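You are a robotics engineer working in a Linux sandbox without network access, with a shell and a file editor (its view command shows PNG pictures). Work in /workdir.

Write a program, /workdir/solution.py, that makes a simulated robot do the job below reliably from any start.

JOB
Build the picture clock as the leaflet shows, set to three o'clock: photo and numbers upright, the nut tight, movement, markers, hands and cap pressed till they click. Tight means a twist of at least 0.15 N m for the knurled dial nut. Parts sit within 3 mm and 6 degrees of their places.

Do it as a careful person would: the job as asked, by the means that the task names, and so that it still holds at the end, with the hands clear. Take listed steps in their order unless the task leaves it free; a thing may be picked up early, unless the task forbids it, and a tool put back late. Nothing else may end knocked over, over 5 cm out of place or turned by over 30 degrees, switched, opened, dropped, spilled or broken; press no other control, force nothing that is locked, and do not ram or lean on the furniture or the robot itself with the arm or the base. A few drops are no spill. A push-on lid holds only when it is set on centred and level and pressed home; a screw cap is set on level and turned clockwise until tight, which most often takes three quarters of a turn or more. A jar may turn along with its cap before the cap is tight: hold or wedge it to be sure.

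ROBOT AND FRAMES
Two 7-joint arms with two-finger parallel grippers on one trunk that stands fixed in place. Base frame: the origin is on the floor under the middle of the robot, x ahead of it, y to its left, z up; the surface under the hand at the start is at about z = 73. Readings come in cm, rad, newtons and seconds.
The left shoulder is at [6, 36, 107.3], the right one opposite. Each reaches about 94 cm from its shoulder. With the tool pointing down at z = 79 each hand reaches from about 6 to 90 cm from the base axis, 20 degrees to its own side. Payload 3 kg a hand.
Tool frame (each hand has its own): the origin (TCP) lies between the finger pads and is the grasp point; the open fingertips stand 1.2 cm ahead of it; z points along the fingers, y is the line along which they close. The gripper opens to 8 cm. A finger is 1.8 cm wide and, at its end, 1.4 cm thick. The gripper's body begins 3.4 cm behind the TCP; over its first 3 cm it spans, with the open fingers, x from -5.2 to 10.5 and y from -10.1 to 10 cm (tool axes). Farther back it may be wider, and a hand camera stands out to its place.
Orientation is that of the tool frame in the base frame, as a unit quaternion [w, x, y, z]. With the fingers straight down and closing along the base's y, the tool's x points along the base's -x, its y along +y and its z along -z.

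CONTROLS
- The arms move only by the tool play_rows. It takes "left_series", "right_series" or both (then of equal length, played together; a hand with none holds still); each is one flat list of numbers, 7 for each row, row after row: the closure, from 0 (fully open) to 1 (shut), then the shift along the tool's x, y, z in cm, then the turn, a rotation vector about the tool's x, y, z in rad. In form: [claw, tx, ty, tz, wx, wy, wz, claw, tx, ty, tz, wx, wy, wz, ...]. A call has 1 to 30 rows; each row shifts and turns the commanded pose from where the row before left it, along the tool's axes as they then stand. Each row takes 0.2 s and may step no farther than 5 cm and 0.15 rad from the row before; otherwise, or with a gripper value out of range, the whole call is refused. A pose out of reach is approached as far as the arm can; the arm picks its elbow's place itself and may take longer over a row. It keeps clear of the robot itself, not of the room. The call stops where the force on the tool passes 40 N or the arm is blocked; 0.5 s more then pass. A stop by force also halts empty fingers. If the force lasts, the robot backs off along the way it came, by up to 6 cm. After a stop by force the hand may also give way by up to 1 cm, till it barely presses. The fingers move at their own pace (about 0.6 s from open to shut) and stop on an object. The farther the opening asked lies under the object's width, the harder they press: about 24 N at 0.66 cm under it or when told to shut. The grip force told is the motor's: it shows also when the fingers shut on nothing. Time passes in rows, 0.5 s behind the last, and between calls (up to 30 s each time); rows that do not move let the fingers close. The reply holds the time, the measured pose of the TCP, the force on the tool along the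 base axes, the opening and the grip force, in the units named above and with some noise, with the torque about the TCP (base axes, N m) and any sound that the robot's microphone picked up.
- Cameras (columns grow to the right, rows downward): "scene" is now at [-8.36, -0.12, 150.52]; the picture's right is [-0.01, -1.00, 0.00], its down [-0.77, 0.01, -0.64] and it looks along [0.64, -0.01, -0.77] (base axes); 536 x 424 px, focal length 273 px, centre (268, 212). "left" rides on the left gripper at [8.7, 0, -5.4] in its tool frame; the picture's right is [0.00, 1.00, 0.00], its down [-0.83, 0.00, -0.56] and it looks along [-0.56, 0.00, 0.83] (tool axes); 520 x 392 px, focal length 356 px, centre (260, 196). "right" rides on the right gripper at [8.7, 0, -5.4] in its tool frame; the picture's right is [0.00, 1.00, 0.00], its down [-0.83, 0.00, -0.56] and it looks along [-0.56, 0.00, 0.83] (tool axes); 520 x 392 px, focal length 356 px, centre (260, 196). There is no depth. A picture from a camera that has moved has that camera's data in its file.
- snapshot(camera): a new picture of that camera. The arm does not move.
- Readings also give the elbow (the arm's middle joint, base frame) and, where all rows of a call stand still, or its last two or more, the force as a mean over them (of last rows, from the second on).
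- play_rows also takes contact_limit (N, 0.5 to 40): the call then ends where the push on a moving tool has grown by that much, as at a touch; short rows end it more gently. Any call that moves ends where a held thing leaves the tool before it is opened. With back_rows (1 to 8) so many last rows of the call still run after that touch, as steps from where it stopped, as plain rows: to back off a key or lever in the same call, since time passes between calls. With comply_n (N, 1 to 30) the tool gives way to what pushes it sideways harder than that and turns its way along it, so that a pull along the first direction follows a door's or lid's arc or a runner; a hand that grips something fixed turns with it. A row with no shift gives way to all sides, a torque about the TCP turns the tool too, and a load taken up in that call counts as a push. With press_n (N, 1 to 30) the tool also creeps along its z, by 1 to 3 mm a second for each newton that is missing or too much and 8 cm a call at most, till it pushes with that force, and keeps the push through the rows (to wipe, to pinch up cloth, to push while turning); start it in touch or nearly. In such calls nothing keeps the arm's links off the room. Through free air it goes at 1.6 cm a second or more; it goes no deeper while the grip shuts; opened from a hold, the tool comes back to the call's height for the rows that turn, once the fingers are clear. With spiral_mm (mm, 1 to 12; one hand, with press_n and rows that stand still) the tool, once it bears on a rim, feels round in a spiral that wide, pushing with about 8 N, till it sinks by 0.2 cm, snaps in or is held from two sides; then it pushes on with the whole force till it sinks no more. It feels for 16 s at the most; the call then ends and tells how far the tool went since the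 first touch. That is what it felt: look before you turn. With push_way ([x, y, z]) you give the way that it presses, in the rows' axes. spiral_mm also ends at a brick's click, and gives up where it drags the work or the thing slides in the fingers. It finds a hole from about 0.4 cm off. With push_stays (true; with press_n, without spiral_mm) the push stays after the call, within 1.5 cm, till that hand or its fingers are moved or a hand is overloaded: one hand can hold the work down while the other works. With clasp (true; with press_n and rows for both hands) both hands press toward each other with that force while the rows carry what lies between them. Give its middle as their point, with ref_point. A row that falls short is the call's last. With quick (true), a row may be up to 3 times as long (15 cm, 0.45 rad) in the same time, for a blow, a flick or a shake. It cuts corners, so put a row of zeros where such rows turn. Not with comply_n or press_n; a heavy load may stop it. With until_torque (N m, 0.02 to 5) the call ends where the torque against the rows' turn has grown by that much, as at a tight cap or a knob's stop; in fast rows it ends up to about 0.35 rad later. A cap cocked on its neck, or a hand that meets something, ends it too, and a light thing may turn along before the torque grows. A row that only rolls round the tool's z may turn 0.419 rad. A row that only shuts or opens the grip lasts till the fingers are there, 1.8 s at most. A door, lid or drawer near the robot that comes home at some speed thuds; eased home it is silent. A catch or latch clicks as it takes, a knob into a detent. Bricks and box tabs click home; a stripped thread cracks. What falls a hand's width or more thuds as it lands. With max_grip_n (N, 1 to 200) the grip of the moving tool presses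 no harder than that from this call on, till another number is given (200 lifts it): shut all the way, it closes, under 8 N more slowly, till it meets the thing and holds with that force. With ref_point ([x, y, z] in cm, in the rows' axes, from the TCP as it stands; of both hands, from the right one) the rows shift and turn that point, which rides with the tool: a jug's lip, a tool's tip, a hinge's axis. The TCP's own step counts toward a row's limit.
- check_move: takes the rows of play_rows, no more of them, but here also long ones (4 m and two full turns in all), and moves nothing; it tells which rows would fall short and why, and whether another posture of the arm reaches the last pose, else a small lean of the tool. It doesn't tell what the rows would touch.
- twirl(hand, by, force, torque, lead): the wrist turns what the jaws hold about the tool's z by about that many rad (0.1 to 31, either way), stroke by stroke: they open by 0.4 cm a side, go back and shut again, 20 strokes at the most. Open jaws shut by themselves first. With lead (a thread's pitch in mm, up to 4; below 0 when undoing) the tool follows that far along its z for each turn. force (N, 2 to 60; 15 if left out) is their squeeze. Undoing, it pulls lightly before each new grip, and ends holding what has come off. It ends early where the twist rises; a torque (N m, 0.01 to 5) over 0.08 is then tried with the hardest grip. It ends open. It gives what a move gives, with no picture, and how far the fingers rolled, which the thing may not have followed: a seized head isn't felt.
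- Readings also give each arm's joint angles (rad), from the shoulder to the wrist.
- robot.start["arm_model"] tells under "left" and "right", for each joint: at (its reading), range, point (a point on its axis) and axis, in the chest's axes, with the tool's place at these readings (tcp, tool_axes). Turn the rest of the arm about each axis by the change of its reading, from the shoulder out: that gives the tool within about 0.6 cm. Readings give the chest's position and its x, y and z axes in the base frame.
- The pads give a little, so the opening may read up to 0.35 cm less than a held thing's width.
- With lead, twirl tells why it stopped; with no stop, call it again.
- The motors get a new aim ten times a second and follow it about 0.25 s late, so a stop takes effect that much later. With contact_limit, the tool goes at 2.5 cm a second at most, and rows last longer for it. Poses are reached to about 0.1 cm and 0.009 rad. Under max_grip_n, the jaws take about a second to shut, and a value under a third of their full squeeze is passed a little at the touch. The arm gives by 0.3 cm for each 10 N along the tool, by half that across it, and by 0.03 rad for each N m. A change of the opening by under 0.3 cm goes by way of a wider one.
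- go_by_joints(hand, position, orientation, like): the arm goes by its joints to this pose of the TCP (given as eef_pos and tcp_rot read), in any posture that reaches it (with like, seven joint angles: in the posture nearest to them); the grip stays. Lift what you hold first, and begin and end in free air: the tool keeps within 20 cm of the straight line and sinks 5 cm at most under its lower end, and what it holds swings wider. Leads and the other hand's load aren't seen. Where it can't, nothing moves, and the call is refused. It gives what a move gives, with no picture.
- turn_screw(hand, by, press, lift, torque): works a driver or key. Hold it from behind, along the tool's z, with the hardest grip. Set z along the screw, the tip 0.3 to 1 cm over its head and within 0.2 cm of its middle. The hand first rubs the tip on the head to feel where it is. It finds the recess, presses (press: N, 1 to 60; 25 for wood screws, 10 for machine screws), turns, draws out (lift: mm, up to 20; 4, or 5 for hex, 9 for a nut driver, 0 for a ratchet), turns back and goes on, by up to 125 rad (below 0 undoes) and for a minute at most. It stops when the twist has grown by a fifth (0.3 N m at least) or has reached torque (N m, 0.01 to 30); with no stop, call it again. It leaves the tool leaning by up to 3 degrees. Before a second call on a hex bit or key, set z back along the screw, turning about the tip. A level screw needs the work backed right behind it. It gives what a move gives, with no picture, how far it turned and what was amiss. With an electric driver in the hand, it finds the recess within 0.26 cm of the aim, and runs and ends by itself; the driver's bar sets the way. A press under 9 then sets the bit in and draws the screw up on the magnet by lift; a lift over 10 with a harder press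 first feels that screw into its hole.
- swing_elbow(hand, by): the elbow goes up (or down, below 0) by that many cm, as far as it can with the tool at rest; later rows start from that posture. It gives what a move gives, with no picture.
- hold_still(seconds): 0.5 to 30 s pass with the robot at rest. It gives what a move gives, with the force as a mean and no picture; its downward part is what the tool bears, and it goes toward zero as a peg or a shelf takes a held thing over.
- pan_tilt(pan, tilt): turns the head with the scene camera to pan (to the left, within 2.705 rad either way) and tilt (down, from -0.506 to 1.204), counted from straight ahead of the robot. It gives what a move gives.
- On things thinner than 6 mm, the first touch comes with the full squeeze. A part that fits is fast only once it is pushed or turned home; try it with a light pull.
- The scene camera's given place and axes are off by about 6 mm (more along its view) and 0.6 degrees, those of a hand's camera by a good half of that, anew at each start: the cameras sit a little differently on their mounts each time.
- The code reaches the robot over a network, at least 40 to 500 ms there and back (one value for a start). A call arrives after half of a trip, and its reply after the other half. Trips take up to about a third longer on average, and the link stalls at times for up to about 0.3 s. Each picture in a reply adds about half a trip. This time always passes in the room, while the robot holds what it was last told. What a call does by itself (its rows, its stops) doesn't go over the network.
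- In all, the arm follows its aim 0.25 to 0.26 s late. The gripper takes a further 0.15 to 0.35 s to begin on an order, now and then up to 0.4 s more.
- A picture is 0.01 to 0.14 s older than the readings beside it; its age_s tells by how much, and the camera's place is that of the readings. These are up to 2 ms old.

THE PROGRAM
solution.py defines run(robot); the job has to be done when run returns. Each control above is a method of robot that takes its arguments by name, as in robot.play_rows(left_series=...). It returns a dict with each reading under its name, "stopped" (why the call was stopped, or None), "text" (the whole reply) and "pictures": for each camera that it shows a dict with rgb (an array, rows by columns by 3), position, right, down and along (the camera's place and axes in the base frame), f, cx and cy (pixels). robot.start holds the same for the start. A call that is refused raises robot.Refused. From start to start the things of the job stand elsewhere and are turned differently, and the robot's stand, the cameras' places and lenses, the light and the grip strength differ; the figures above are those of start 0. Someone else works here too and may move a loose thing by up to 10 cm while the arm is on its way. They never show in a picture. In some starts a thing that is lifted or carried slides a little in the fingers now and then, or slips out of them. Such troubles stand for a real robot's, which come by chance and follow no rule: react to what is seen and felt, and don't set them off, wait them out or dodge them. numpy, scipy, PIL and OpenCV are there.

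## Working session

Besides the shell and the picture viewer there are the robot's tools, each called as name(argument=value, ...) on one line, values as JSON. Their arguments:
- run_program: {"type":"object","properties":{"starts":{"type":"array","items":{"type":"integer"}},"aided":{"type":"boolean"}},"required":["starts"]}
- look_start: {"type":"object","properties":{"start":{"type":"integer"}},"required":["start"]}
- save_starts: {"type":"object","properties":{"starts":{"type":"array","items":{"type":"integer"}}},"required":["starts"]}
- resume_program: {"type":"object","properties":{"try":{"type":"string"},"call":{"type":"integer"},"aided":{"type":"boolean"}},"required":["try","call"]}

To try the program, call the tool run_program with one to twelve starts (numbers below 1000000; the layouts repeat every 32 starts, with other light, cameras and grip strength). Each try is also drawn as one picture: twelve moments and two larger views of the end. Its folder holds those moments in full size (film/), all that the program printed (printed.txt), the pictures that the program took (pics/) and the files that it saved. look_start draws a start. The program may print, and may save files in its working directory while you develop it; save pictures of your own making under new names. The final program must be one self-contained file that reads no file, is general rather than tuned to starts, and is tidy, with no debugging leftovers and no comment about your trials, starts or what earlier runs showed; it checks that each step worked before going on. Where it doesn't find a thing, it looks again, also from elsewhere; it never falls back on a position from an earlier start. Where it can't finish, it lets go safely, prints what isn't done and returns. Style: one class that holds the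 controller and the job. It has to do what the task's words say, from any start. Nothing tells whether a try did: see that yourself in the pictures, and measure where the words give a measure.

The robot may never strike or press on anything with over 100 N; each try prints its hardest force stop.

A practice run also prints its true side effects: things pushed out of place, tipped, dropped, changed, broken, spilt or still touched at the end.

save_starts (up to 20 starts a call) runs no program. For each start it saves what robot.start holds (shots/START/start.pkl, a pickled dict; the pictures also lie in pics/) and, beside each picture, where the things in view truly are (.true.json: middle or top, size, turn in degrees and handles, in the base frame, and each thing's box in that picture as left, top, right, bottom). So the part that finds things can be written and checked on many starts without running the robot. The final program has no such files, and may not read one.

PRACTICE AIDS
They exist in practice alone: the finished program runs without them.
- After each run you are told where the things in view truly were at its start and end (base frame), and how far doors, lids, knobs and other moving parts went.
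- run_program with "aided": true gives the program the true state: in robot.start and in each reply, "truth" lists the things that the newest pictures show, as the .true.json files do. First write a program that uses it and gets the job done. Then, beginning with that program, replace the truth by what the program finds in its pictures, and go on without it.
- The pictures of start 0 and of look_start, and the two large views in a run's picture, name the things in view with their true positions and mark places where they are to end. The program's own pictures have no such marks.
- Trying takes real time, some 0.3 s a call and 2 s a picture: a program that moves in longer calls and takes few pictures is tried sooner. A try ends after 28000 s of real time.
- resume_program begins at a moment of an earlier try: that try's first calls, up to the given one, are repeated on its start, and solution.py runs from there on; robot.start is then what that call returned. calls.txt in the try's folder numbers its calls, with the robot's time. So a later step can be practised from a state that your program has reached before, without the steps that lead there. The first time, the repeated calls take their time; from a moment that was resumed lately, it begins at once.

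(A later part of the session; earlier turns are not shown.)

```bash
cd /workdir; cat dev/a_geometry.py dev/b_vision.py
```

```text
"""Builds the picture clock as its leaflet shows it, set to three o'clock.

Every part is a small solid model. Parts are found, and followed in the fingers, by laying
the model's edges on the pictures of the hand cameras. Lengths are in cm, angles in rad.
"""
import re
from itertools import cycle, product
from types import SimpleNamespace as Bag

import cv2
import numpy as np
from scipy import ndimage
from scipy.spatial.transform import Rotation

TABLE = 73.0
UP = np.array([0.0, 0.0, 1.0])
QUARTER = np.pi / 2


# ---------------------------------------------------------------- poses (4 x 4 matrices)

def rigid(at=(0, 0, 0), turn=(0, 0, 0)):
    pose = np.eye(4)
    pose[:3, :3] = cv2.Rodrigues(np.array(turn, float))[0]
    pose[:3, 3] = at
    return pose


def yawed(at, yaw):
    return rigid(at, (0, 0, yaw))


def inverse(pose):
    return np.linalg.inv(pose)


def carry(pose, points):
    return np.asarray(points) @ pose[:3, :3].T + pose[:3, 3]


def nudged(pose, step):
    """The pose shifted by step[:3] and turned about its own origin by step[3:], in outer axes."""
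    out = rigid(turn=step[3:]) @ pose
    out[:3, 3] = pose[:3, 3] + step[:3]
    return out


def shifted(pose, shift):
    return rigid(shift) @ pose


def turn_between(first, second):
    return Rotation.from_matrix(second[:3, :3] @ first[:3, :3].T).as_rotvec()


def gap(first, second):
    """Level distance between two poses."""
    return float(np.hypot(*(first[:2, 3] - second[:2, 3])))


def heading(pose):
    return float(np.arctan2(pose[1, 0], pose[0, 0]))


def lean(pose):
    return float(np.arccos(np.clip(pose[2, 2], -1, 1)))


def wrap(angle, period=2 * np.pi):
    return (angle + period / 2) % period - period / 2


def unit(vectors):
    return vectors / np.maximum(np.linalg.norm(vectors, axis=-1, keepdims=True), 1e-9)


def tool_pose(at, yaw, pitch=0.0):
    """Fingers down. At yaw 0 they close along y; pitch swings them away from the camera's side."""
    return yawed(at, yaw) @ rigid(turn=(0, np.pi - pitch, 0))


# ---------------------------------------------------------------- solid models

def ring(radius, x=0.0, y=0.0, count=24):
    angle = (np.arange(count) + 0.5) * 2 * np.pi / count
    return np.c_[x + radius * np.cos(angle), y + radius * np.sin(angle)]


def oblong(x0, x1, y0, y1):
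    return np.array([(x0, y0), (x1, y0), (x1, y1), (x0, y1)], float)


def square(half, x=0.0, y=0.0):
    return oblong(x - half, x + half, y - half, y + half)


def solid(outline, levels, paint):
    """A convex body: the outline (anticlockwise), scaled at each (scale, height) of levels."""
    rings = np.array([np.c_[np.multiply(outline, s), np.full(len(outline), z)] for s, z in levels])
    ahead = np.roll(rings, -1, axis=1)
    sides = unit(np.cross(ahead[:-1] - rings[:-1], rings[1:] - rings[:-1]))
    lid = np.broadcast_to(UP, rings[:1].shape)
    faces = np.concatenate([-lid, sides, lid])
    edges = [(rings, ahead, faces[:-1], faces[1:], True),
             (rings[:-1], rings[1:], np.roll(sides, 1, axis=1), sides, len(outline) < 12)]
    normals = np.vstack([-UP, sides.reshape(-1, 3), UP])
    anchors = np.vstack([rings[0, 0], rings[:-1].reshape(-1, 3), rings[-1, 0]])
    return Bag(edges=edges, paint=paint, corners=rings.reshape(-1, 3),
               planes=(normals, (normals * anchors).sum(1)))


def prism(outline, low, high, paint):
    return solid(outline, [(1, low), (1, high)], paint)


def lathe(levels, paint):
    return solid(ring(1.0), levels, paint)


def mark(outline, height, facing=1):
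    """A line on a level face: the rim of a hole, or print."""
    points = np.c_[outline, np.full(len(outline), height)]
    normal = np.broadcast_to(UP * facing, points.shape)
    return Bag(edges=[(points, np.roll(points, -1, axis=0), normal, normal, True)], paint=None, corners=None)


def shape(spacing, *pieces, probe=0.11):
    """Pieces joined into a model that holds points along all of its edges."""
    rows = []
    for piece in pieces:
        for *arrays, sharp in piece.edges:
            for start, end, one, other in zip(*(np.reshape(a, (-1, 3)) for a in arrays)):
                length = np.linalg.norm(end - start)
                count = max(1, round(length / spacing))
                for share in (np.arange(count) + 0.5) / count:
                    rows.append((start + share * (end - start), (end - start) / length, one, other,
                                 length / count, sharp, PAINTS.index(piece.paint)))
    points, along, one, other, length, sharp, paint = (np.array(column) for column in zip(*rows))
    bodies = [piece for piece in pieces if piece.corners is not None]
    corners = np.vstack([body.corners for body in bodies])
    return Bag(points=points, along=along, one=one, other=other, length=length, sharp=sharp, paint=paint,
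               bodies=bodies, corners=corners, middle=(corners.min(0) + corners.max(0)) / 2,
               extent=np.linalg.norm(np.ptp(corners, axis=0)) / 2, probe=probe)


def clock_hand(hole, blade):
    return shape(0.3, prism(ring(0.9), 0, 0.8, "dark"), prism(np.array(blade), 0, 0.15, "dark"),
                 mark(ring(hole, count=12), 0.8), mark(ring(hole, count=12), 0, -1))


PAINTS = ("no wood", "brass", "dark", "blue", None)
TILE_HOLES = {9: (-7.8, 0), 6: (0, -7.8), 3: (7.8, 0), 12: (0, 7.8)}
STUD_HOLES = [(4.5, 7.8), (7.8, 4.5), (7.8, -4.5), (4.5, -7.8), (-4.5, -7.8), (-7.8, -4.5), (-7.8, 4.5), (-4.5, 7.8)]
RACK_SQUARE_HOLES = [(-8.1, 5.6), (2.7, 0), (8.1, 0), (-2.7, -5.6)]
RACK_ROUND_HOLES = [h for h in product((-8.1, -2.7, 2.7, 8.1), (-5.6, 0, 5.6)) if h not in RACK_SQUARE_HOLES]
POCKET = [(-2.53, -3.63), (2.53, -3.63), (2.53, -2.1), (4.6, -2.1), (4.6, 0.7), (2.53, 0.7), (2.53, 2.23),
          (-2.53, 2.23), (-2.53, 0.7), (-4.6, 0.7), (-4.6, -2.1), (-2.53, -2.1)]
CASE_TOP, CASE_FLOOR, RACK_TOP, RECESS, PIN = 3.6, 2.1, 1.6, 5.63, 0.8

SHAPES = {
    "case": shape(0.6, prism(square(10), 0, CASE_FLOOR, None),
                  *[prism(bar, CASE_FLOOR, CASE_TOP, None) for bar in (
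                      oblong(-10, 10, RECESS, 10), oblong(-10, 10, -10, -RECESS),
                      oblong(RECESS, 10, -10, 10), oblong(-10, -RECESS, -10, 10))]),
    "case face": shape(0.5, prism(square(10), 0, CASE_TOP, None), mark(square(RECESS), CASE_TOP),
                       *[mark(square(0.62, *h), CASE_TOP) for h in TILE_HOLES.values()],
                       *[mark(ring(0.41, *h, count=10), CASE_TOP) for h in STUD_HOLES]),
    "pocket": shape(0.4, prism(square(0.01), 0, 0.01, None), mark(np.array(POCKET), CASE_FLOOR)),
    "rack": shape(0.5, prism(oblong(-10.6, 10.6, -8.2, 8.2), 0, RACK_TOP, None),
                  *[mark(square(0.62, *h), RACK_TOP) for h in RACK_SQUARE_HOLES],
                  *[mark(ring(0.42, *h, count=10), RACK_TOP) for h in RACK_ROUND_HOLES]),
    "movement": shape(0.35, prism(oblong(-2.5, 2.5, -3.6, 2.2), 0, 1.6, "no wood"),
                      mark(oblong(-1.83, 1.83, -3.05, -1.8), 1.6), prism(ring(0.6, count=16), 1.6, 4.0, None),
                      prism(ring(0.4, count=12), 4.0, 4.9, None), prism(ring(0.2, count=12), 4.9, 6.3, None), probe=0.45),
    "photo": shape(0.5, prism(square(5.6), 0, 0.4, "no wood"), prism(ring(1.68), 0.4, 1.4, None),
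                   mark(ring(0.66, count=12), 1.4), probe=0.6),
    "nut": shape(0.3, lathe([(1.2, 0), (1.3, 0.12), (1.3, 0.68), (1.2, 0.8)], "brass"),
                 mark(ring(0.63, count=16), 0.8), mark(ring(0.63, count=16), 0, -1)),
    "tile": shape(0.25, prism(square(1.27), PIN, 1.67, "dark"), prism(square(0.58), 0, PIN, "dark")),
    "stud": shape(0.2, lathe([(0.78, 0.78), (0.78, 1.52), (0.66, 1.67)], "brass"),
                  solid(ring(1.0, count=12), [(0.33, 0), (0.4, 0.08), (0.4, 0.78)], "brass")),
    "hour": clock_hand(0.44, [(0.8, -0.28), (2.65, -0.58), (4.2, -0.08), (4.2, 0.08), (2.65, 0.58), (0.8, 0.28)]),
    "minute": clock_hand(0.24, [(0.28, 0.8), (0.4, 3.8), (0.08, 6.2), (-0.08, 6.2), (-0.4, 3.8), (-0.28, 0.8)]),
    "cap": shape(0.2, lathe([(0.81, 0), (0.81, 0.8), (0.46, 1.1)], "brass"), mark(ring(0.24, count=8), 0, -1)),
    "candle": shape(0.4, prism(ring(1.1), 0, 8.0, "no wood"), prism(square(0.04), 8.0, 8.8, None), probe=0.3),
    "leaflet": shape(5.0, prism(oblong(0, 0.3, -21, 21), 0, 29.7, None)),
    "hanger": shape(0.5, prism(oblong(-1.5, 1.5, 10, 12.7), 0, 0.6, None)),
}


def turns(count, period=2 * np.pi):
    return np.arange(count) * period / count


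def traits(paint, widths, hub, rests, roam=0.5, twins=(0,)):
    """How to know a part: the paint and half widths of its blob, the middle of its thickest piece, the
    (tilt, spins, yaws) it can rest in, how far the blob may lie from that middle, and turns that look alike."""
    return Bag(paint=paint, widths=widths, hub=np.array(hub, float), rests=rests, roam=roam, twins=twins)


def either_face(yaws):
    return [(0, [0], yaws), (np.pi, [0], yaws)]


KINDS = {
    "movement": traits("dark", (1.0, 4), (0, -0.7, 0.8), [(0, [0], turns(12, np.pi))], 3.0, turns(4)),
    "photo": traits("blue", (1.0, 7), (0, 0, 0.4), [(0, [0], turns(12, QUARTER))], 5.0),
    "nut": traits("brass", (0.3, 1.9), (0, 0, 0.4), [(0, [0], [0]), (QUARTER, [0], turns(6, np.pi))]),
    "tile": traits("dark", (0.5, 2.3), (0, 0, 1.25),
                   either_face(turns(6, QUARTER)) + [(0.85, [0], turns(16)), (QUARTER, [0], turns(16))], 1.0),
    "stud": traits("brass", (0.3, 1.5), (0, 0, 1.25), either_face([0]) + [(1.1, [0], turns(12)), (QUARTER, [0], turns(12))]),
    "hour": traits("dark", (0.5, 1.5), (0, 0, 0.4), either_face(turns(24)) + [(QUARTER, (1.45, -1.45), turns(24))], 0.9),
    "minute": traits("dark", (0.5, 1.5), (0, 0, 0.4), either_face(turns(36)) + [(QUARTER, (-0.13, 3.27), turns(36))], 0.9),
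    "cap": traits("brass", (0.3, 1.5), (0, 0, 0.5), either_face([0]) + [(QUARTER, [0], turns(8))]),
    "candle": traits("no wood", (0.5, 1.5), (0, 0, 4), [(0, [0], [0])]),
}
SIX = [(0.3, 0.62), (0.05, 0.72), (-0.22, 0.56), (-0.34, 0.12), (-0.26, -0.28), (0, -0.44), (0.26, -0.32),
       (0.35, -0.04), (0.24, 0.2), (0, 0.27), (-0.3, 0.08)]
NUMERALS = {
    6: [SIX],
    9: [[(-x, 0.28 - y) for x, y in SIX]],
    3: [[(-0.32, 0.52), (0, 0.72), (0.3, 0.55), (0.26, 0.26), (-0.05, 0.15), (0.28, 0.04), (0.34, -0.22), (0, -0.44), (-0.34, -0.24)]],
    12: [[(-0.78, 0.5), (-0.46, 0.72), (-0.46, -0.44)], [(-0.78, -0.44), (-0.16, -0.44)],
         [(0.18, 0.5), (0.48, 0.72), (0.78, 0.52), (0.68, 0.2), (0.18, -0.3), (0.18, -0.44), (0.8, -0.44)]],
}
ROUND = ("nut", "stud", "cap", "candle")
MARKERS = ("tile", "stud")
SPINNING = ("movement", "photo", "hour", "minute")  # pinched by a round piece
LOOK_ALIKES = {"tile": "tile", "stud": "cap", "cap": "stud", "hour": "minute", "minute": "hour"}
LEAFLET_LEAN = 0.32


# ---------------------------------------------------------------- pictures

MOUNT = rigid((8.64, 0, -5.37)) @ rigid(turn=(0, -0.597, 0)) @ rigid(turn=(0, 0, QUARTER))
FLAT, FREE = (1.0, 1.0, 0, 0, 0, 0.3), (1.0, 1.0, 0.5, 0.3, 0.3, 0.3)


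def finger_outlines(width):
    """For each finger, corners that span its pad and its shank, in the tool's frame."""
    pad = list(product((-0.9, 0.9), (0, 1.4), (-0.7, 1.2)))
    shank = list(product((-1.05, 1.05), (0.7, 1.5), (-0.7,))) + list(product((-1.1, 1.1), (1.4, 2.8), (-2.6,)))
    return [(np.array(part) + (0, width / 2, 0)) * (1, side, 1) for side in (1, -1) for part in (pad, shank)]


def ramp(values, low, high):
    return np.clip((values - low) / (high - low), 0, 1)


def hues(rgb):
    """Red over green and green over blue, as logarithms."""
    return np.log(np.float32(rgb) + 8) @ np.float32([[1, 0], [-1, 1], [0, -1]])


def wood_hue(pictures):
    """The colour that most of a camera's pictures of the table show."""
    seen = np.vstack([hues(cv2.blur(picture["rgb"], (5, 5))[:280:6, ::6]).reshape(-1, 2) for picture in pictures])
    warm = seen[(seen.sum(1) > np.percentile(seen.sum(1), 45)) & (seen.sum(1) < np.percentile(seen.sum(1), 95))]
    return np.median(warm, 0)


def paint_map(smooth, wood):
    """How much each pixel looks like each of the PAINTS."""
    red, green = np.moveaxis(hues(smooth) - wood, 2, 0)
    timber = ramp(cv2.GaussianBlur(2.2 * red - green, (0, 0), 1.0), -0.1, -0.06)
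    small = cv2.resize(smooth[..., 0], None, fx=0.25, fy=0.25, interpolation=cv2.INTER_AREA)
    around = cv2.morphologyEx(cv2.medianBlur(np.uint8(small), 11), cv2.MORPH_CLOSE, np.ones((27, 27), np.uint8))
    if timber.mean() > 0.15:
        around = np.minimum(around, np.percentile(smooth[..., 0][timber > 0.5], 80))
    shade = np.log((cv2.resize(np.float32(around), smooth.shape[1::-1]) + 8) / (smooth[..., 0] + 8))
    blue = ramp(-red, 0.28, 0.4) * ramp(-green, 0.1, 0.25)
    brass = ramp(green - 1.2 * red, 0.07, 0.25) * ramp(red, -0.2, -0.1)
    dark = ramp(shade, 0.2, 0.65) * ramp(-red - green, 0.05, 0.25) * (1 - blue)
    return np.uint8(255 * np.dstack([1 - timber * (1 - dark), brass, dark, blue]))


def make_view(picture, hand, width, camera):
    """A hand camera's picture with its edge and colour maps. camera: the error of its mount, its colour of wood."""
    axes = Rotation.from_matrix(np.array([picture[k] for k in ("right", "down", "along")]).T)
    told, rgb = rigid(picture["position"], axes.as_rotvec()), np.ascontiguousarray(picture["rgb"])
    smooth = cv2.GaussianBlur(np.float32(rgb), (0, 0), 0.8)
    mixed = smooth @ np.float32([[0.33, 0.8, 0.4], [0.45, -0.8, 0.6], [0.22, 0, -1.0]])
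    level = cv2.GaussianBlur(mixed[..., 0], (0, 0), 2.0)[..., None] + 25
    dx, dy = (np.int16(cv2.Sobel(mixed, -1, k, 1 - k, scale=1250) / level) for k in (1, 0))
    view = Bag(hand=hand, width=width, wood=camera.wood, rgb=rgb, told=told, tool=picture["tool"], f=picture["f"],
               dx=dx, dy=dy, centre=np.array([picture["cx"], picture["cy"]]) - 0.5, paint=paint_map(smooth, camera.wood))
    aim_view(view, camera.fault)
    return view


def aim_view(view, fault):
    """Sets the camera's true pose and marks the pixels that the fingers leave free."""
    view.pose = view.told @ fault
    view.eye = view.pose[:3, 3]
    free = np.zeros(view.rgb.shape[:2], np.uint8)
    free[2:-2, 2:-2] = 1
    for corners in finger_outlines(view.width):
        fill_hull(free, project(view, carry(view.tool, corners)), 0)
    view.free = cv2.erode(free, np.ones((5, 5), np.uint8))


def fill_hull(image, pixels, value):
    cv2.fillConvexPoly(image, cv2.convexHull(np.int32(np.round(np.multiply(pixels, 16)))), value, shift=4)


def project(view, points, pose=None):
    pose = view.pose if pose is None else pose
    local = (points - pose[:3, 3]) @ pose[:3, :3]
    return local[..., :2] / np.maximum(local[..., 2:], 0.5) * view.f + view.centre


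def sample(image, pixels):
    """The image's values at these pixels (any leading shape), zero outside."""
    flat = np.float32(pixels).reshape(-1, pixels.shape[-2], 2)
    values = cv2.remap(image, flat, None, cv2.INTER_LINEAR)
    return np.float32(values.reshape(pixels.shape[:-1] + image.shape[2:]))


def magnification(view, point):
    """Pixels for one cm at that point."""
    return view.f / max((point - view.eye) @ view.pose[:3, 2], 1.0)


def hidden(points, eye, things):
    """Which of the points the things, given as (shape, pose), hide from the eye."""
    out = np.zeros(len(points), bool)
    for model, pose in things:
        back = inverse(pose)
        start = carry(back, points)
        ray = unit(carry(back, eye) - start)
        if np.linalg.norm(np.cross(model.middle - start, ray), axis=1).min() > model.extent:
            continue
        for normals, offsets in (body.planes for body in model.bodies):
            slope = ray @ normals.T
            way = (offsets - 0.01 - start @ normals.T) / np.where(np.abs(slope) < 1e-9, 1e-9, slope)
            leaves = np.where(slope > -1e-9, way, np.inf).min(1)
            out |= leaves > np.maximum(np.where(slope <= -1e-9, way, -np.inf).max(1), 0) + 0.01
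    return out


def visible(view, points, blockers=()):
    seen = sample(view.free, project(view, points)) > 0
    if seen.any():
        seen[seen] = ~hidden(points[seen], view.eye, blockers)
    return seen


def trace(view, model, pose, blockers=()):
    """The model's edge points that the view shows, with their pixels and outward normals."""
    sight = unit(carry(inverse(pose), view.eye) - model.points)
    one, other = (sight * model.one).sum(1), (sight * model.other).sum(1)
    rim = (one > 0) != (other > 0)
    keep = np.flatnonzero(rim | model.sharp & (np.minimum(one, other) > 0.12))
    itself = [(model, pose)] if len(model.bodies) > 1 else []
    if len(keep):
        keep = keep[visible(view, carry(pose, model.points[keep]), itself + list(blockers))]
    world = carry(pose, model.points[keep])
    pixels = project(view, world)
    tangent = (project(view, world + 0.01 * model.along[keep] @ pose[:3, :3].T) - pixels) * 100
    outward = project(view, world + 0.01 * (model.one + model.other)[keep] @ pose[:3, :3].T) - pixels
    normal = unit(tangent[:, ::-1] * (1, -1))
    normal *= np.where((normal * outward).sum(1) < 0, -1, 1)[:, None]
    return Bag(view=view, points=model.points[keep], pixels=pixels, normal=normal, rim=rim[keep],
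               paint=model.paint[keep], length=model.length[keep] * np.linalg.norm(tangent, axis=1),
               scale=magnification(view, carry(pose, model.middle)))


def traces(views, model, pose, blockers=()):
    return [edges for edges in (trace(view, model, pose, blockers) for view in views) if len(edges.points) > 3]


def edge_strength(view, pixels, normal):
    """How sharply the colour changes across the normal."""
    change = sample(view.dx, pixels) * normal[..., :1] + sample(view.dy, pixels) * normal[..., 1:]
    return np.sqrt(np.einsum("...i,...i", change, change)) / 1e4


def match(edges, reach):
    """Looks reach cm along each normal for the picture's edge; adds its pixel and a weight."""
    edges.reach = max(1.5, round(2 * reach * edges.scale) / 2)
    steps = np.arange(-edges.reach - 0.5, edges.reach + 0.6, 0.5)
    pixels = edges.pixels[:, None] + edges.normal[:, None] * steps[:, None]
    strength = edge_strength(edges.view, pixels, edges.normal[:, None])
    peak = (strength[:, 1:-1] >= strength[:, :-2]) & (strength[:, 1:-1] > strength[:, 2:])
    merit = peak * np.sqrt(strength[:, 1:-1]) * np.exp(-0.5 * (steps[1:-1] / edges.reach) ** 2)
    best, row = merit.argmax(1) + 1, np.arange(len(pixels))
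    before, top, after = (strength[row, best + k] for k in (-1, 0, 1))
    edges.offset = steps[best] + 0.25 * np.clip((before - after) / np.minimum(before - 2 * top + after, -1e-6), -1, 1)
    edges.found = edges.pixels + edges.normal * edges.offset[:, None]
    edges.clear = peak.any(1) * np.clip(top / 0.045, 0, 1)
    edges.length = edges.length * np.where(edges.rim | (edges.paint != PAINTS.index("brass")), 1.0, 0.3)
    edges.weight = edges.clear ** 2 * np.clip(edges.length / 4, 0, 1)
    return edges


def misfit(edges, pose, camera=None):
    return ((project(edges.view, carry(pose, edges.points), camera) - edges.found) * edges.normal).sum(1)


def descend(errors, matched, start, spread):
    """Robust least squares on errors(x) in pixels; spread is how far each x is expected from zero."""
    weight = np.concatenate([edges.weight for edges in matched])
    tolerance = np.concatenate([np.full(len(edges.weight), edges.reach / 3) for edges in matched])
    x, free = start.copy(), np.flatnonzero(spread)
    now = errors(x)
    slope = np.array([(errors(x + 1e-4 * np.eye(len(x))[k]) - now) / 1e-4 for k in free]).T
    step = np.zeros(len(free))
    for _ in range(5):
        trust = weight / (1 + ((now + slope @ step) / tolerance) ** 2)
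        step = -np.linalg.solve(slope.T * trust @ slope + np.diag(spread[free] ** -2.0),
                                slope.T * trust @ now + x[free] / spread[free] ** 2)
    x[free] += step
    return x


def refine(views, model, pose, spread=FLAT, reaches=(0.3, 0.2, 0.1, 0.05), blockers=(), frame=None):
    """Moves the pose, in the axes of frame or else the base's, till the model's edges lie on those of the views."""
    frame = yawed(carry(pose, model.middle), 0) if frame is None else frame
    local, x = inverse(frame) @ pose, np.zeros(6)

    def moved(y):
        return frame @ rigid(y[:3], y[3:]) @ local

    for reach in reaches:
        matched = [match(edges, reach) for edges in traces(views, model, moved(x), blockers)]
        if matched:
            x = descend(lambda y: np.concatenate([misfit(edges, moved(y)) for edges in matched]),
                        matched, x, np.array(spread, float))
    return moved(x)


def agreement(views, model, pose, blockers=()):
    """The share of the model's visible edges that the views bear out."""
    good, total = 0.0, 20.0
    for edges in traces(views, model, pose, blockers):
        match(edges, 0.08)
        good += edges.length @ (edges.clear * np.exp(-(edges.offset / max(0.9, 0.05 * edges.scale)) ** 2))
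        total += edges.length.sum()
    return good / total


def contrast(views, model, pose, shifts=((0, 0, 0),), blockers=()):
    """For each shift of the pose, how much more of the model's paint lies inside its outline than outside."""
    good, total = np.zeros(len(shifts)), 20.0
    middle = carry(pose, model.middle)
    for edges in traces(views, model, pose, blockers):
        world = carry(pose, edges.points)
        backed = hidden(world, 2 * world - edges.view.eye, [(model, pose)] * (len(model.bodies) > 1))
        rim = np.flatnonzero(edges.rim & ~backed & (edges.paint < PAINTS.index(None)))
        if len(rim):
            moves = project(edges.view, middle + shifts) - project(edges.view, middle)
            across = edges.normal[rim] * max(1.3, model.probe * edges.scale)
            inside, outside = (sample(edges.view.paint, edges.pixels[rim] + side * across + moves[:, None])
                               [:, np.arange(len(rim)), edges.paint[rim]] for side in (-1, 1))
            good += (inside - outside) @ edges.length[rim] / 255
            total += edges.length[rim].sum()
    return good / total
```

```bash
cd /workdir; cat dev/c_scene.py
```

```text
# ---------------------------------------------------------------- the table, mapped from above

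CELL, CORNER, CELLS = 0.2, np.array([20.0, -80.0]), (420, 740)
PLACES = np.float32(CORNER + CELL * np.moveaxis(np.indices(CELLS), 0, -1))


def map_pixels(points):
    """Column and row of base points on the map."""
    return ((np.asarray(points)[..., :2] - CORNER) / CELL)[..., ::-1]


def map_cells(points):
    column, row = np.moveaxis(np.int32(map_pixels(points) + 0.5), -1, 0)
    return np.clip(row, 0, CELLS[0] - 1), np.clip(column, 0, CELLS[1] - 1)


def map_place(cell):
    return CORNER + CELL * np.asarray(cell)


def away_from(place):
    """Each cell's distance from the place."""
    return np.linalg.norm(PLACES - np.float32(place[:2]), axis=-1)


def blurred(image, width):
    return cv2.GaussianBlur(np.float32(image), (0, 0), width / CELL)


def disc(radius):
    steps = CELL * np.arange(-round(radius / CELL), round(radius / CELL) + 1)
    return np.uint8(np.hypot(steps, steps[:, None]) < radius + CELL / 2)


def distance_to(mask):
    return CELL * cv2.distanceTransform(np.uint8(~mask), cv2.DIST_L2, cv2.DIST_MASK_PRECISE)


def from_above(view, image, height):
    """The image as it falls on a level plane that high over the table."""
    plane = np.array([[0, CELL, CORNER[0]], [CELL, 0, CORNER[1]], [0, 0, TABLE + height]])
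    plane[:, 2] -= view.eye
    lens = np.array([[view.f, 0, view.centre[0]], [0, view.f, view.centre[1]], [0, 0, 1]])
    return cv2.warpPerspective(image, lens @ view.pose[:3, :3].T @ plane, CELLS[::-1],
                               flags=cv2.INTER_LINEAR | cv2.WARP_INVERSE_MAP)


def votes(views, images, height, blockers=()):
    """The mean of the views' images on a level plane, and how many views see each cell."""
    total, count = 0, np.zeros(CELLS, np.uint16)
    for view, image in zip(views, images):
        seen = from_above(view, view.free, height)
        for corners in (carry(pose, body.corners) for model, pose in blockers for body in model.bodies):
            above = np.maximum(corners[:, 2:] - TABLE - height, 0)
            if above.any():
                throw = above / np.maximum(view.eye[2] - corners[:, 2:], 1)
                fill_hull(seen, map_pixels(corners + (corners - view.eye) * throw), 0)
        laid = from_above(view, image, height)
        total = total + np.uint16(cv2.bitwise_and(laid, laid, mask=seen)).reshape(CELLS + (-1,))
        count += seen
    return np.float32(total) / np.float32(255 * np.maximum(count, 1))[..., None], count


def relief(things):
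    """The height over the table of the things, given as (shape, pose), for each cell."""
    heights = np.zeros(CELLS, np.float32)
    bodies = [carry(pose, body.corners) for model, pose in things for body in model.bodies]
    for corners in sorted(bodies, key=lambda corners: corners[:, 2].max()):
        fill_hull(heights, map_pixels(corners), corners[:, 2].max() - TABLE)
    return heights


def find_board(views, holes, height, period):
    """The pose of the case or the rack, from the pattern of its holes."""
    greys = [np.log(np.float32(cv2.blur(view.rgb[..., 1], (3, 3))) + 10) for view in views]
    spots = [np.uint8(255 * ramp(cv2.morphologyEx(g, cv2.MORPH_BLACKHAT, np.ones((21, 21))), 0.1, 0.6)) for g in greys]
    mean, count = votes(views, spots, height)
    mean = mean[..., 0] * (count > 1)
    spot = np.clip(blurred(mean, 0.35) - blurred(mean, 1.0), -0.05, 0.1)
    tries = []
    for yaw in np.arange(0, period, 0.035):
        offsets = np.int32(np.round(carry(yawed((0, 0, 0), yaw), np.c_[holes, np.zeros(len(holes))])[:, :2] / CELL))
        total = sum(np.roll(spot, -offset, (0, 1)) for offset in offsets)
        tries.append((total.max(), yawed((*map_place(np.unravel_index(total.argmax(), CELLS)), TABLE), yaw)))
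    return max(tries, key=lambda found: found[0])[1]


def calibrate(views, boards, cameras, reaches):
    """Fits the boards, given as (shape, pose), and the errors of both cameras' mounts to all views at once."""
    spread = np.array([0.3, 0.3, 0.3, 0.01, 0.01, 0.01] * len(cameras) + list(FLAT) * len(boards))
    x = np.concatenate([np.r_[camera.fault[:3, 3], turn_between(np.eye(4), camera.fault)] for camera in cameras.values()]
                       + [np.zeros(6 * len(boards))])

    def unpack(y):
        steps = y.reshape(-1, 6)
        return ({hand: rigid(step[:3], step[3:]) for hand, step in zip(cameras, steps)},
                [(model, nudged(pose, step)) for (model, pose), step in zip(boards, steps[len(cameras):])])

    def errors(y):
        faults, placed = unpack(y)
        return np.concatenate([misfit(edges, placed[k][1], edges.view.told @ faults[edges.view.hand])
                               for k, edges in matched])

    for reach in reaches:
        placed = unpack(x)[1]
        matched = [(k, match(edges, reach)) for k, (model, pose) in enumerate(placed)
                   for edges in traces(views, model, pose, placed[:k] + placed[k + 1:])]
        x = descend(errors, [edges for _, edges in matched], x, spread)
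        for hand, fault in unpack(x)[0].items():
            cameras[hand].fault = fault
        for view in views:
            aim_view(view, cameras[view.hand].fault)
    return [pose for _, pose in unpack(x)[1]]


def upright_case(views, pose):
    """Of the case's four quarter turns, the one whose pocket lies where the views show it."""
    turns = [pose @ yawed((0, 0, 0), k * QUARTER) for k in range(4)]
    return max(turns, key=lambda turn: agreement(views, SHAPES["pocket"], turn, [(SHAPES["case"], turn)]))


def follow_case(views, guesses, blockers):
    """The pose, near one of the guesses, that the views bear out for the case; None if there is none."""
    face = SHAPES["case face"]
    poses = [refine(views, face, pose, (play, play, 0, 0, 0, play / 10), (1.5 * play, play, 0.2, 0.1, 0.05), blockers)
             for pose, play in guesses]
    best = max(poses, key=lambda pose: agreement(views, face, pose, blockers))
    return best if agreement(views, face, best, blockers) > 0.33 else None


def stamp_fits(signal, patches, yaws, allowed):
    """For each yaw, (score, pose) where the patches, given as (outline, weight), fit the map's signal best."""
    for yaw in yaws:
        stamp = np.zeros((271, 271), np.float32)
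        for outline, weight in patches:
            fill_hull(stamp, 135 + (outline @ yawed((0, 0, 0), -yaw)[:2, :2])[:, ::-1] / CELL, weight)
        fit = np.where(allowed, cv2.filter2D(np.float32(signal), -1, stamp, borderType=cv2.BORDER_CONSTANT), -np.inf)
        yield fit.max(), yawed((*map_place(np.unravel_index(fit.argmax(), CELLS)), TABLE), yaw)


def seek_case(views, last, blockers):
    """The case after it has been pushed away: a square of its size without wood, with wood around it."""
    shares, count = votes(views, [view.paint for view in views], CASE_TOP - 0.5)
    fits = stamp_fits((shares[..., 0] - 0.5) * (count > 0), [(square(12.5), -1), (square(10.3), 1)],
                      heading(last) + np.linspace(-0.3, 0.3, 7), away_from(last[:2, 3]) < 13)
    guesses = [(shifted(pose, (x, y, 0)), 0.7) for _, pose in fits for x, y in ring(0.9, count=4)]
    return follow_case(views, guesses + [(last, 0.3)], blockers)


def leaning(behind_foot):
    """The height of a leaflet that far behind its foot."""
    return np.float32((behind_foot > 0) * np.minimum(1 + behind_foot / np.tan(LEAFLET_LEAN), 28))


def find_leaflet(views, boards):
    """The pose of the clock's leaflet, which leans back behind the case."""
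    shares, count = votes(views, [view.paint for view in views], 0.1, boards)
    fits = stamp_fits((shares[..., 0] - 0.65) * (count > 0), [(oblong(-3, 8, -24, 24), -1), (oblong(0, 8, -21, 21), 1)],
                      np.linspace(-0.2, 0.2, 41), (PLACES[..., 0] > 70) & (np.abs(PLACES[..., 1] + 10) < 35))
    return max(fits, key=lambda fit: fit[0])[1] @ rigid(turn=(0, LEAFLET_LEAN, 0))


def find_walls(views, boards, leaflet):
    """The heights of the walls, of the clock's leaflet and of other wide things that may be leaflets; a kerb marks the table's front edge."""
    shares, count = votes(views, [view.paint for view in views], 0.1, boards)
    bare = ((shares[..., 0] < 0.4) & (count > 0))[:, np.abs(PLACES[0, :, 1] + 18) < 24].mean(1) > 0.15
    kerb = np.float32(0.01 * (PLACES[..., 0] < PLACES[bare, 0, 0].min(initial=30)))
    behind, along = np.moveaxis((PLACES - leaflet[:2, 3]) @ unit(leaflet[:2, :2].T).T, 2, 0)
    covered = (blurred(shares[..., 0], 0.3) > 0.55) & (relief(boards) == 0) & ((behind < -6) | (along > 30))
    cores, total = ndimage.label(distance_to(~covered) > 3.0)
    wide = (ndimage.sum_labels(cores > 0, cores, range(total + 1)) * CELL ** 2 > 45)[cores] & (PLACES[..., 1] > 30)
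    others = cv2.morphologyEx(np.uint8(covered & (distance_to(wide) < 4.5)), cv2.MORPH_OPEN, np.ones((7, 7))) > 0
    return np.max([leaning(behind * (np.abs(along) < 21.1)), find_side_wall(views, boards), np.float32(45 * (PLACES[..., 0] > 101.5)), kerb,
                   leaning(PLACES[..., 0] - np.maximum.accumulate(np.where(others, 0, PLACES[..., 0])))], 0)


def find_side_wall(views, boards):
    """The heights of the wall on the right, which begins where the wood's grain ends, and of its window sill."""
    grey, count = votes(views, [np.ascontiguousarray(view.rgb[..., 1]) for view in views], 0, boards)
    grey = cv2.blur(np.log(grey[..., 0] + 0.03), (7, 1))
    grain = np.abs(cv2.blur(grey, (1, 3)) - cv2.blur(grey, (1, 9))) * (count > 0)
    x, y = PLACES[:, 0, 0], PLACES[0, :, 1]
    grain = np.median(grain[(x > 36) & (x < 80)], 0)
    edge = y[(y < -45) & (grain < 0.4 * np.median(grain[np.abs(y + 42) < 6]))].max(initial=y[0]) + 1.5
    return np.float32(np.maximum(45 * (y < edge), 23 * (y < edge + 11) * (x[:, None] < 46)))


def unlike_wood(view):
    """How much each pixel differs from bare wood: in colour, and in colour or brightness."""
    grey = cv2.blur(view.rgb[..., 0], (3, 3))
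    around = cv2.resize(cv2.medianBlur(np.ascontiguousarray(grey[2::4, 2::4]), 31), grey.shape[::-1])
    odd = np.uint8(255 * ramp(np.abs(np.log((grey + 8.0) / (around + 8.0))), 0.15, 0.3))
    return np.dstack([view.paint[..., 0], np.maximum(view.paint[..., 0], odd)])


def find_columns(views, boards):
    """Heights of what stands on the table: columns through which few views show wood by its colour, and by its brightness too."""
    images = [unlike_wood(view) for view in views]
    heights, column = np.zeros(CELLS + (2,), np.float32), np.ones(CELLS + (2,), bool)
    least = np.where(votes(views, images, 0.2, boards)[1] > 5, 0.35, 0.7)[..., None]
    for height in np.arange(0.2, 13, 1.0):
        shares, count = votes(views, images, height, boards)
        shares[count == 0] = height > 1
        column &= shares > least
        heights[column & (shares > 0.7)] = height + 1.0
    return heights


def find_obstacles(columns, boards, parts, walls):
    """Heights of all that has no model. Shiny things show by their brightness alone, as shadows do; they count if they are wide."""
    plain, shiny, taken = columns[..., 0], 3.8 * (columns[..., 1] > 3), relief(map(solid_of, parts))
    known = (distance_to((walls > 0) | (relief(boards[:1]) > 0)) < 3.0) | (relief(boards) > 0)
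    known |= (distance_to(taken > 0) < np.where(plain < 7, 1.2, 0.6)) | (distance_to(taken > 7) < 1.6)
    plain, shiny = (cv2.morphologyEx(np.float32(layer * ~known), cv2.MORPH_OPEN, disc(radius))
                    for layer, radius in ((plain, 0.6), (shiny, 1.2)))
    return np.max([plain, shiny, walls], 0)


def blind_spots(views, screens, walls):
    """Places on the table that too few of the views show."""
    unseen = ((votes(views, [view.free for view in views], 0.8, screens)[1] < 2) & (relief(screens) == 0)
              & (distance_to(walls > 0) > 1) & (distance_to(walls > 40) > 8) & (np.abs(PLACES - (64, -11)) < (32, 61)).all(-1))
    places = []
    while len(places) < 4 and unseen.any():
        places.append(map_place(np.unravel_index((blurred(unseen, 3.0) * unseen).argmax(), CELLS)))
        unseen &= away_from(places[-1]) > 12
    return places


# ---------------------------------------------------------------- loose parts

def solid_of(part):
    return SHAPES[part.kind], part.pose


def hub_of(part):
    return carry(part.pose, KINDS[part.kind].hub)


def resting(kind, tilt, spin, yaw, place, floor):
    """The pose of a part that lies on the floor with its hub over the place."""
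    pose = rigid(turn=(0, 0, yaw)) @ rigid(turn=(0, tilt, 0)) @ rigid(turn=(0, 0, spin))
    pose[:2, 3] = place[:2] - carry(pose, KINDS[kind].hub)[:2]
    pose[2, 3] = floor - carry(pose, SHAPES[kind].corners)[:, 2].min()
    return pose


def find_blobs(views, floors, blockers):
    """For each paint, the cells that it covers on floors of the given heights."""
    best = np.zeros(CELLS + (4,), np.float32)
    for floor in np.unique(floors):
        near = (distance_to(floors == floor) < 0.6)[..., None]
        for height in (0.4, 1.25):
            best = np.maximum(best, near * votes(views, [view.paint for view in views], floor + height, blockers)[0])
    return {paint: ndimage.binary_fill_holes(blurred(best[..., PAINTS.index(paint)], 0.15) > 0.35)
            for paint in ("blue", "dark", "brass")}


def best_views(views, point, blockers, most):
    """The views that show this point largest."""
    probes = point + np.c_[ring(0.8, count=4), np.zeros(4)]
    shown = [view for view in views if visible(view, probes, blockers).sum() > 1]
    return sorted(shown, key=lambda view: -magnification(view, point))[:most]


def merit(views, kind, pose, blockers=()):
    model = SHAPES[kind]
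    return (agreement(views, model, pose, blockers) + contrast(views, model, pose, blockers=blockers)[0]) / 2


def guesses(views, kinds, spot, leans):
    """For each part and way of lying that could give the blob: (contrast, kind, pose)."""
    for kind in kinds:
        known = KINDS[kind]
        if known.paint == spot.paint and known.widths[0] < spot.width < known.widths[1]:
            steps = np.linspace(-known.roam, known.roam, min(17, 2 + int(10 * known.roam)))
            shifts = np.array(list(product(steps, steps, [0])))
            rests = known.rests + [(tilt, known.rests[0][2], turns(8)) for tilt in (0.15, 0.35, 0.6) if leans]
            ways = list(product(rests, {spot.floor, TABLE} if leans else [spot.floor]))
            if spot.in_socket and kind in MARKERS:
                ways.append((rests[0], spot.floor - PIN))
            for (tilt, spins, yaws), level in ways:
                poses = [resting(kind, tilt, spin, yaw, spot.place, level) for spin in spins for yaw in yaws]
                scores = np.array([contrast(views, SHAPES[kind], pose, shifts) for pose in poses])
                turn, shift = np.unravel_index(scores.argmax(), scores.shape)
                yield scores.max(), kind, shifted(poses[turn], shifts[shift])


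def polish(views, kind, pose, spread, blockers):
    """The best fit near the pose. A large part is also tried shifted, and in the turns that look alike."""
    model, known = SHAPES[kind], KINDS[kind]

    def best_of(starts):
        return max((refine(views, model, start, spread, blockers=blockers) for start in starts),
                   key=lambda fit: agreement(views, model, fit, blockers))

    pose = best_of([pose])
    for _ in range(2 * (known.roam > 1)):
        pose = best_of([shifted(pose, (x, y, 0)) for x, y in [(0, 0), *ring(0.7, count=6)]])
        pose = best_of([pose @ rigid(known.hub) @ yawed((0, 0, 0), turn) @ rigid(-known.hub) for turn in known.twins])
    return pose


def new_part(kind, pose, likeness, width, clicked=False):
    return Bag(kind=kind, pose=pose, merit=likeness, width=width, clicked=clicked, number=None, inspected=False, layings=0)


def doubtful(part):
    return part.merit < 0.45


def identify(views, kinds, spot, blockers, leaners=()):
    """The part that explains a blob best, or None. If none does well, the kinds named as leaners may be propped on something."""
    views, parts = best_views(views, np.r_[spot.place, spot.floor + 1.0], blockers, 6), []
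    for tried, leans in ((kinds, False), (leaners, True)):
        if all(part.merit < 0.62 for part in parts):
            for score, kind, pose in sorted(guesses(views[:3], tried, spot, leans), key=lambda guess: -guess[0])[:5]:
                if score > 0.2:
                    pose = polish(views, kind, pose, FREE if leans else FLAT, blockers)
                    doubt = 0.2 * (spot.in_socket and kind not in MARKERS) + 0.1 * leans
                    parts.append(new_part(kind, pose, merit(views, kind, pose, blockers) - doubt, spot.width))
    return max(parts, key=lambda part: part.merit, default=None)


def spot_at(place, paint, width, floors, sockets):
    return Bag(place=place[:2], paint=paint, width=width, floor=TABLE + floors[map_cells(place)],
               in_socket=np.linalg.norm(sockets - place[:2], axis=1).min() < 0.9)


def find_parts(views, kinds, leaners, floors, blockers, sockets, wanted, known):
    """The loose parts of these kinds that the views show in the wanted cells, other than the known things; and poor fits."""
    parts, riddles = [], []
    for paint, blob in find_blobs(views, floors, blockers).items():
        untried = np.uint8(wanted)
        while any(KINDS[kind].paint == paint for kind in kinds):
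            taken = distance_to(relief(known + [solid_of(part) for part in parts]) > 0) < 0.3
            depth = blurred(distance_to(taken | ~blob), 0.2) * untried
            cell = np.unravel_index(depth.argmax(), CELLS)
            spot = spot_at(map_place(cell), paint, float(depth[cell]), floors, sockets)
            if spot.width < (0.3 if paint == "brass" else 0.5):
                break
            cv2.circle(untried, (int(cell[1]), int(cell[0])), round(1.5 * spot.width / CELL), 0, -1)
            empty_socket = spot.in_socket and paint == "dark" and spot.width < 0.8
            part = None if empty_socket else identify(views, kinds, spot, blockers, leaners)
            if part and not taken[map_cells(hub_of(part))]:
                read_face(views, part, blockers)
                enough = 0.52 if paint == "dark" and spot.floor > TABLE + CASE_FLOOR else 0.36
                (parts if part.merit > enough else riddles).append(part)
    return parts, riddles


def apart(places, most):
    """The first few of the places that one look can't take in together."""
    kept = []
    for place in places:
        if len(kept) < most and all(np.linalg.norm(place[:2] - other[:2]) > 9 for other in kept):
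            kept.append(place)
    return kept


def find_candles(views, obstacles, boards):
    """The tall thin obstacles that are candles. They stand close to the parts, so their exact places matter."""
    labels, total = ndimage.label(obstacles > 7)
    for blob in (labels == k + 1 for k in range(total)):
        if blob.sum() * CELL ** 2 < 12:
            pose = yawed((*PLACES[blob].mean(0), TABLE), 0)
            shown = best_views(views, pose[:3, 3] + 6 * UP, boards, 6)
            pose = refine(shown, SHAPES["candle"], pose, (1, 1, 0, 0, 0, 0), (0.7, 0.4, 0.2, 0.1), boards)
            likeness = agreement(shown, SHAPES["candle"], pose, boards)
            if likeness > 0.4:
                yield new_part("candle", pose, likeness, 1.1)


def track(views, part, blockers):
    """The pose, near the part's last one, that the views bear out best."""
    model = SHAPES[part.kind]
    shifts = np.array(list(product(np.linspace(-0.6, 0.6, 9), np.linspace(-0.6, 0.6, 9), [0])))
    scores = contrast(views, model, part.pose, shifts, blockers) - 0.1 * np.linalg.norm(shifts, axis=1)
    spread = FLAT[:5] + (0,) if part.kind in ROUND and abs(part.pose[2, 2]) > 0.95 else FLAT
    poses = [refine(views, model, shifted(part.pose, shift), spread, blockers=blockers) for shift in (0, shifts[scores.argmax()])]
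    return max(poses, key=lambda pose: merit(views, part.kind, pose, blockers))


def face_print(views, pose, half, height, blockers=()):
    """What the views show on a square of the part's upper face, its +y at the top; None if they don't show it."""
    steps = np.linspace(-half, half, 33)
    points = carry(pose, np.dstack([*np.meshgrid(steps, -steps), np.full((33, 33), height)]))
    patches = [sample(view.rgb, project(view, points)) for view in best_views(views, points[16, 16], blockers, 4)
               if unit(view.eye - points[16, 16]) @ pose[:3, 2] > 0.45
               and visible(view, points[::8, ::8].reshape(-1, 3), blockers).all()]
    return np.median(patches[:3], 0) if patches else None


def numeral(number):
    """The look of a tile's underlined number, with a margin for shifts."""
    image = np.zeros((39 * 4, 39 * 4), np.uint8)
    for stroke in NUMERALS[number] + [[(-0.52, -0.85), (0.52, -0.85)]]:
        cv2.polylines(image, [np.int32(np.multiply(stroke, (58, -58)) + 78)], False, 255, 13, cv2.LINE_AA)
    return cv2.GaussianBlur(np.float32(cv2.resize(image, (39, 39), interpolation=cv2.INTER_AREA)), (0, 0), 0.9)


def read_face(views, part, blockers):
    """Reads a tile's number or the photo (number 0) and turns the part's pose so that the print is upright in it."""
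    if part.kind not in ("tile", "photo"):
        return
    patch = face_print(views, part.pose, *((1.1, 1.7) if part.kind == "tile" else (4.4, 0.4)), blockers)
    if patch is None:
        return
    faces = [np.rot90(patch[..., 0], -turn).copy() for turn in range(4)]
    if part.kind == "tile":
        score, number, turn = max((cv2.matchTemplate(numeral(number), face, cv2.TM_CCOEFF_NORMED).max() - 0.7, number, turn)
                                  for number in NUMERALS for turn, face in enumerate(faces))
    else:
        score, number, turn = max((np.log(face[:10].mean() / face[-10:].mean()) - 0.15, 0, turn) for turn, face in enumerate(faces))
    if score > 0:
        part.number, part.pose = number, part.pose @ yawed((0, 0, 0), turn * QUARTER)
```

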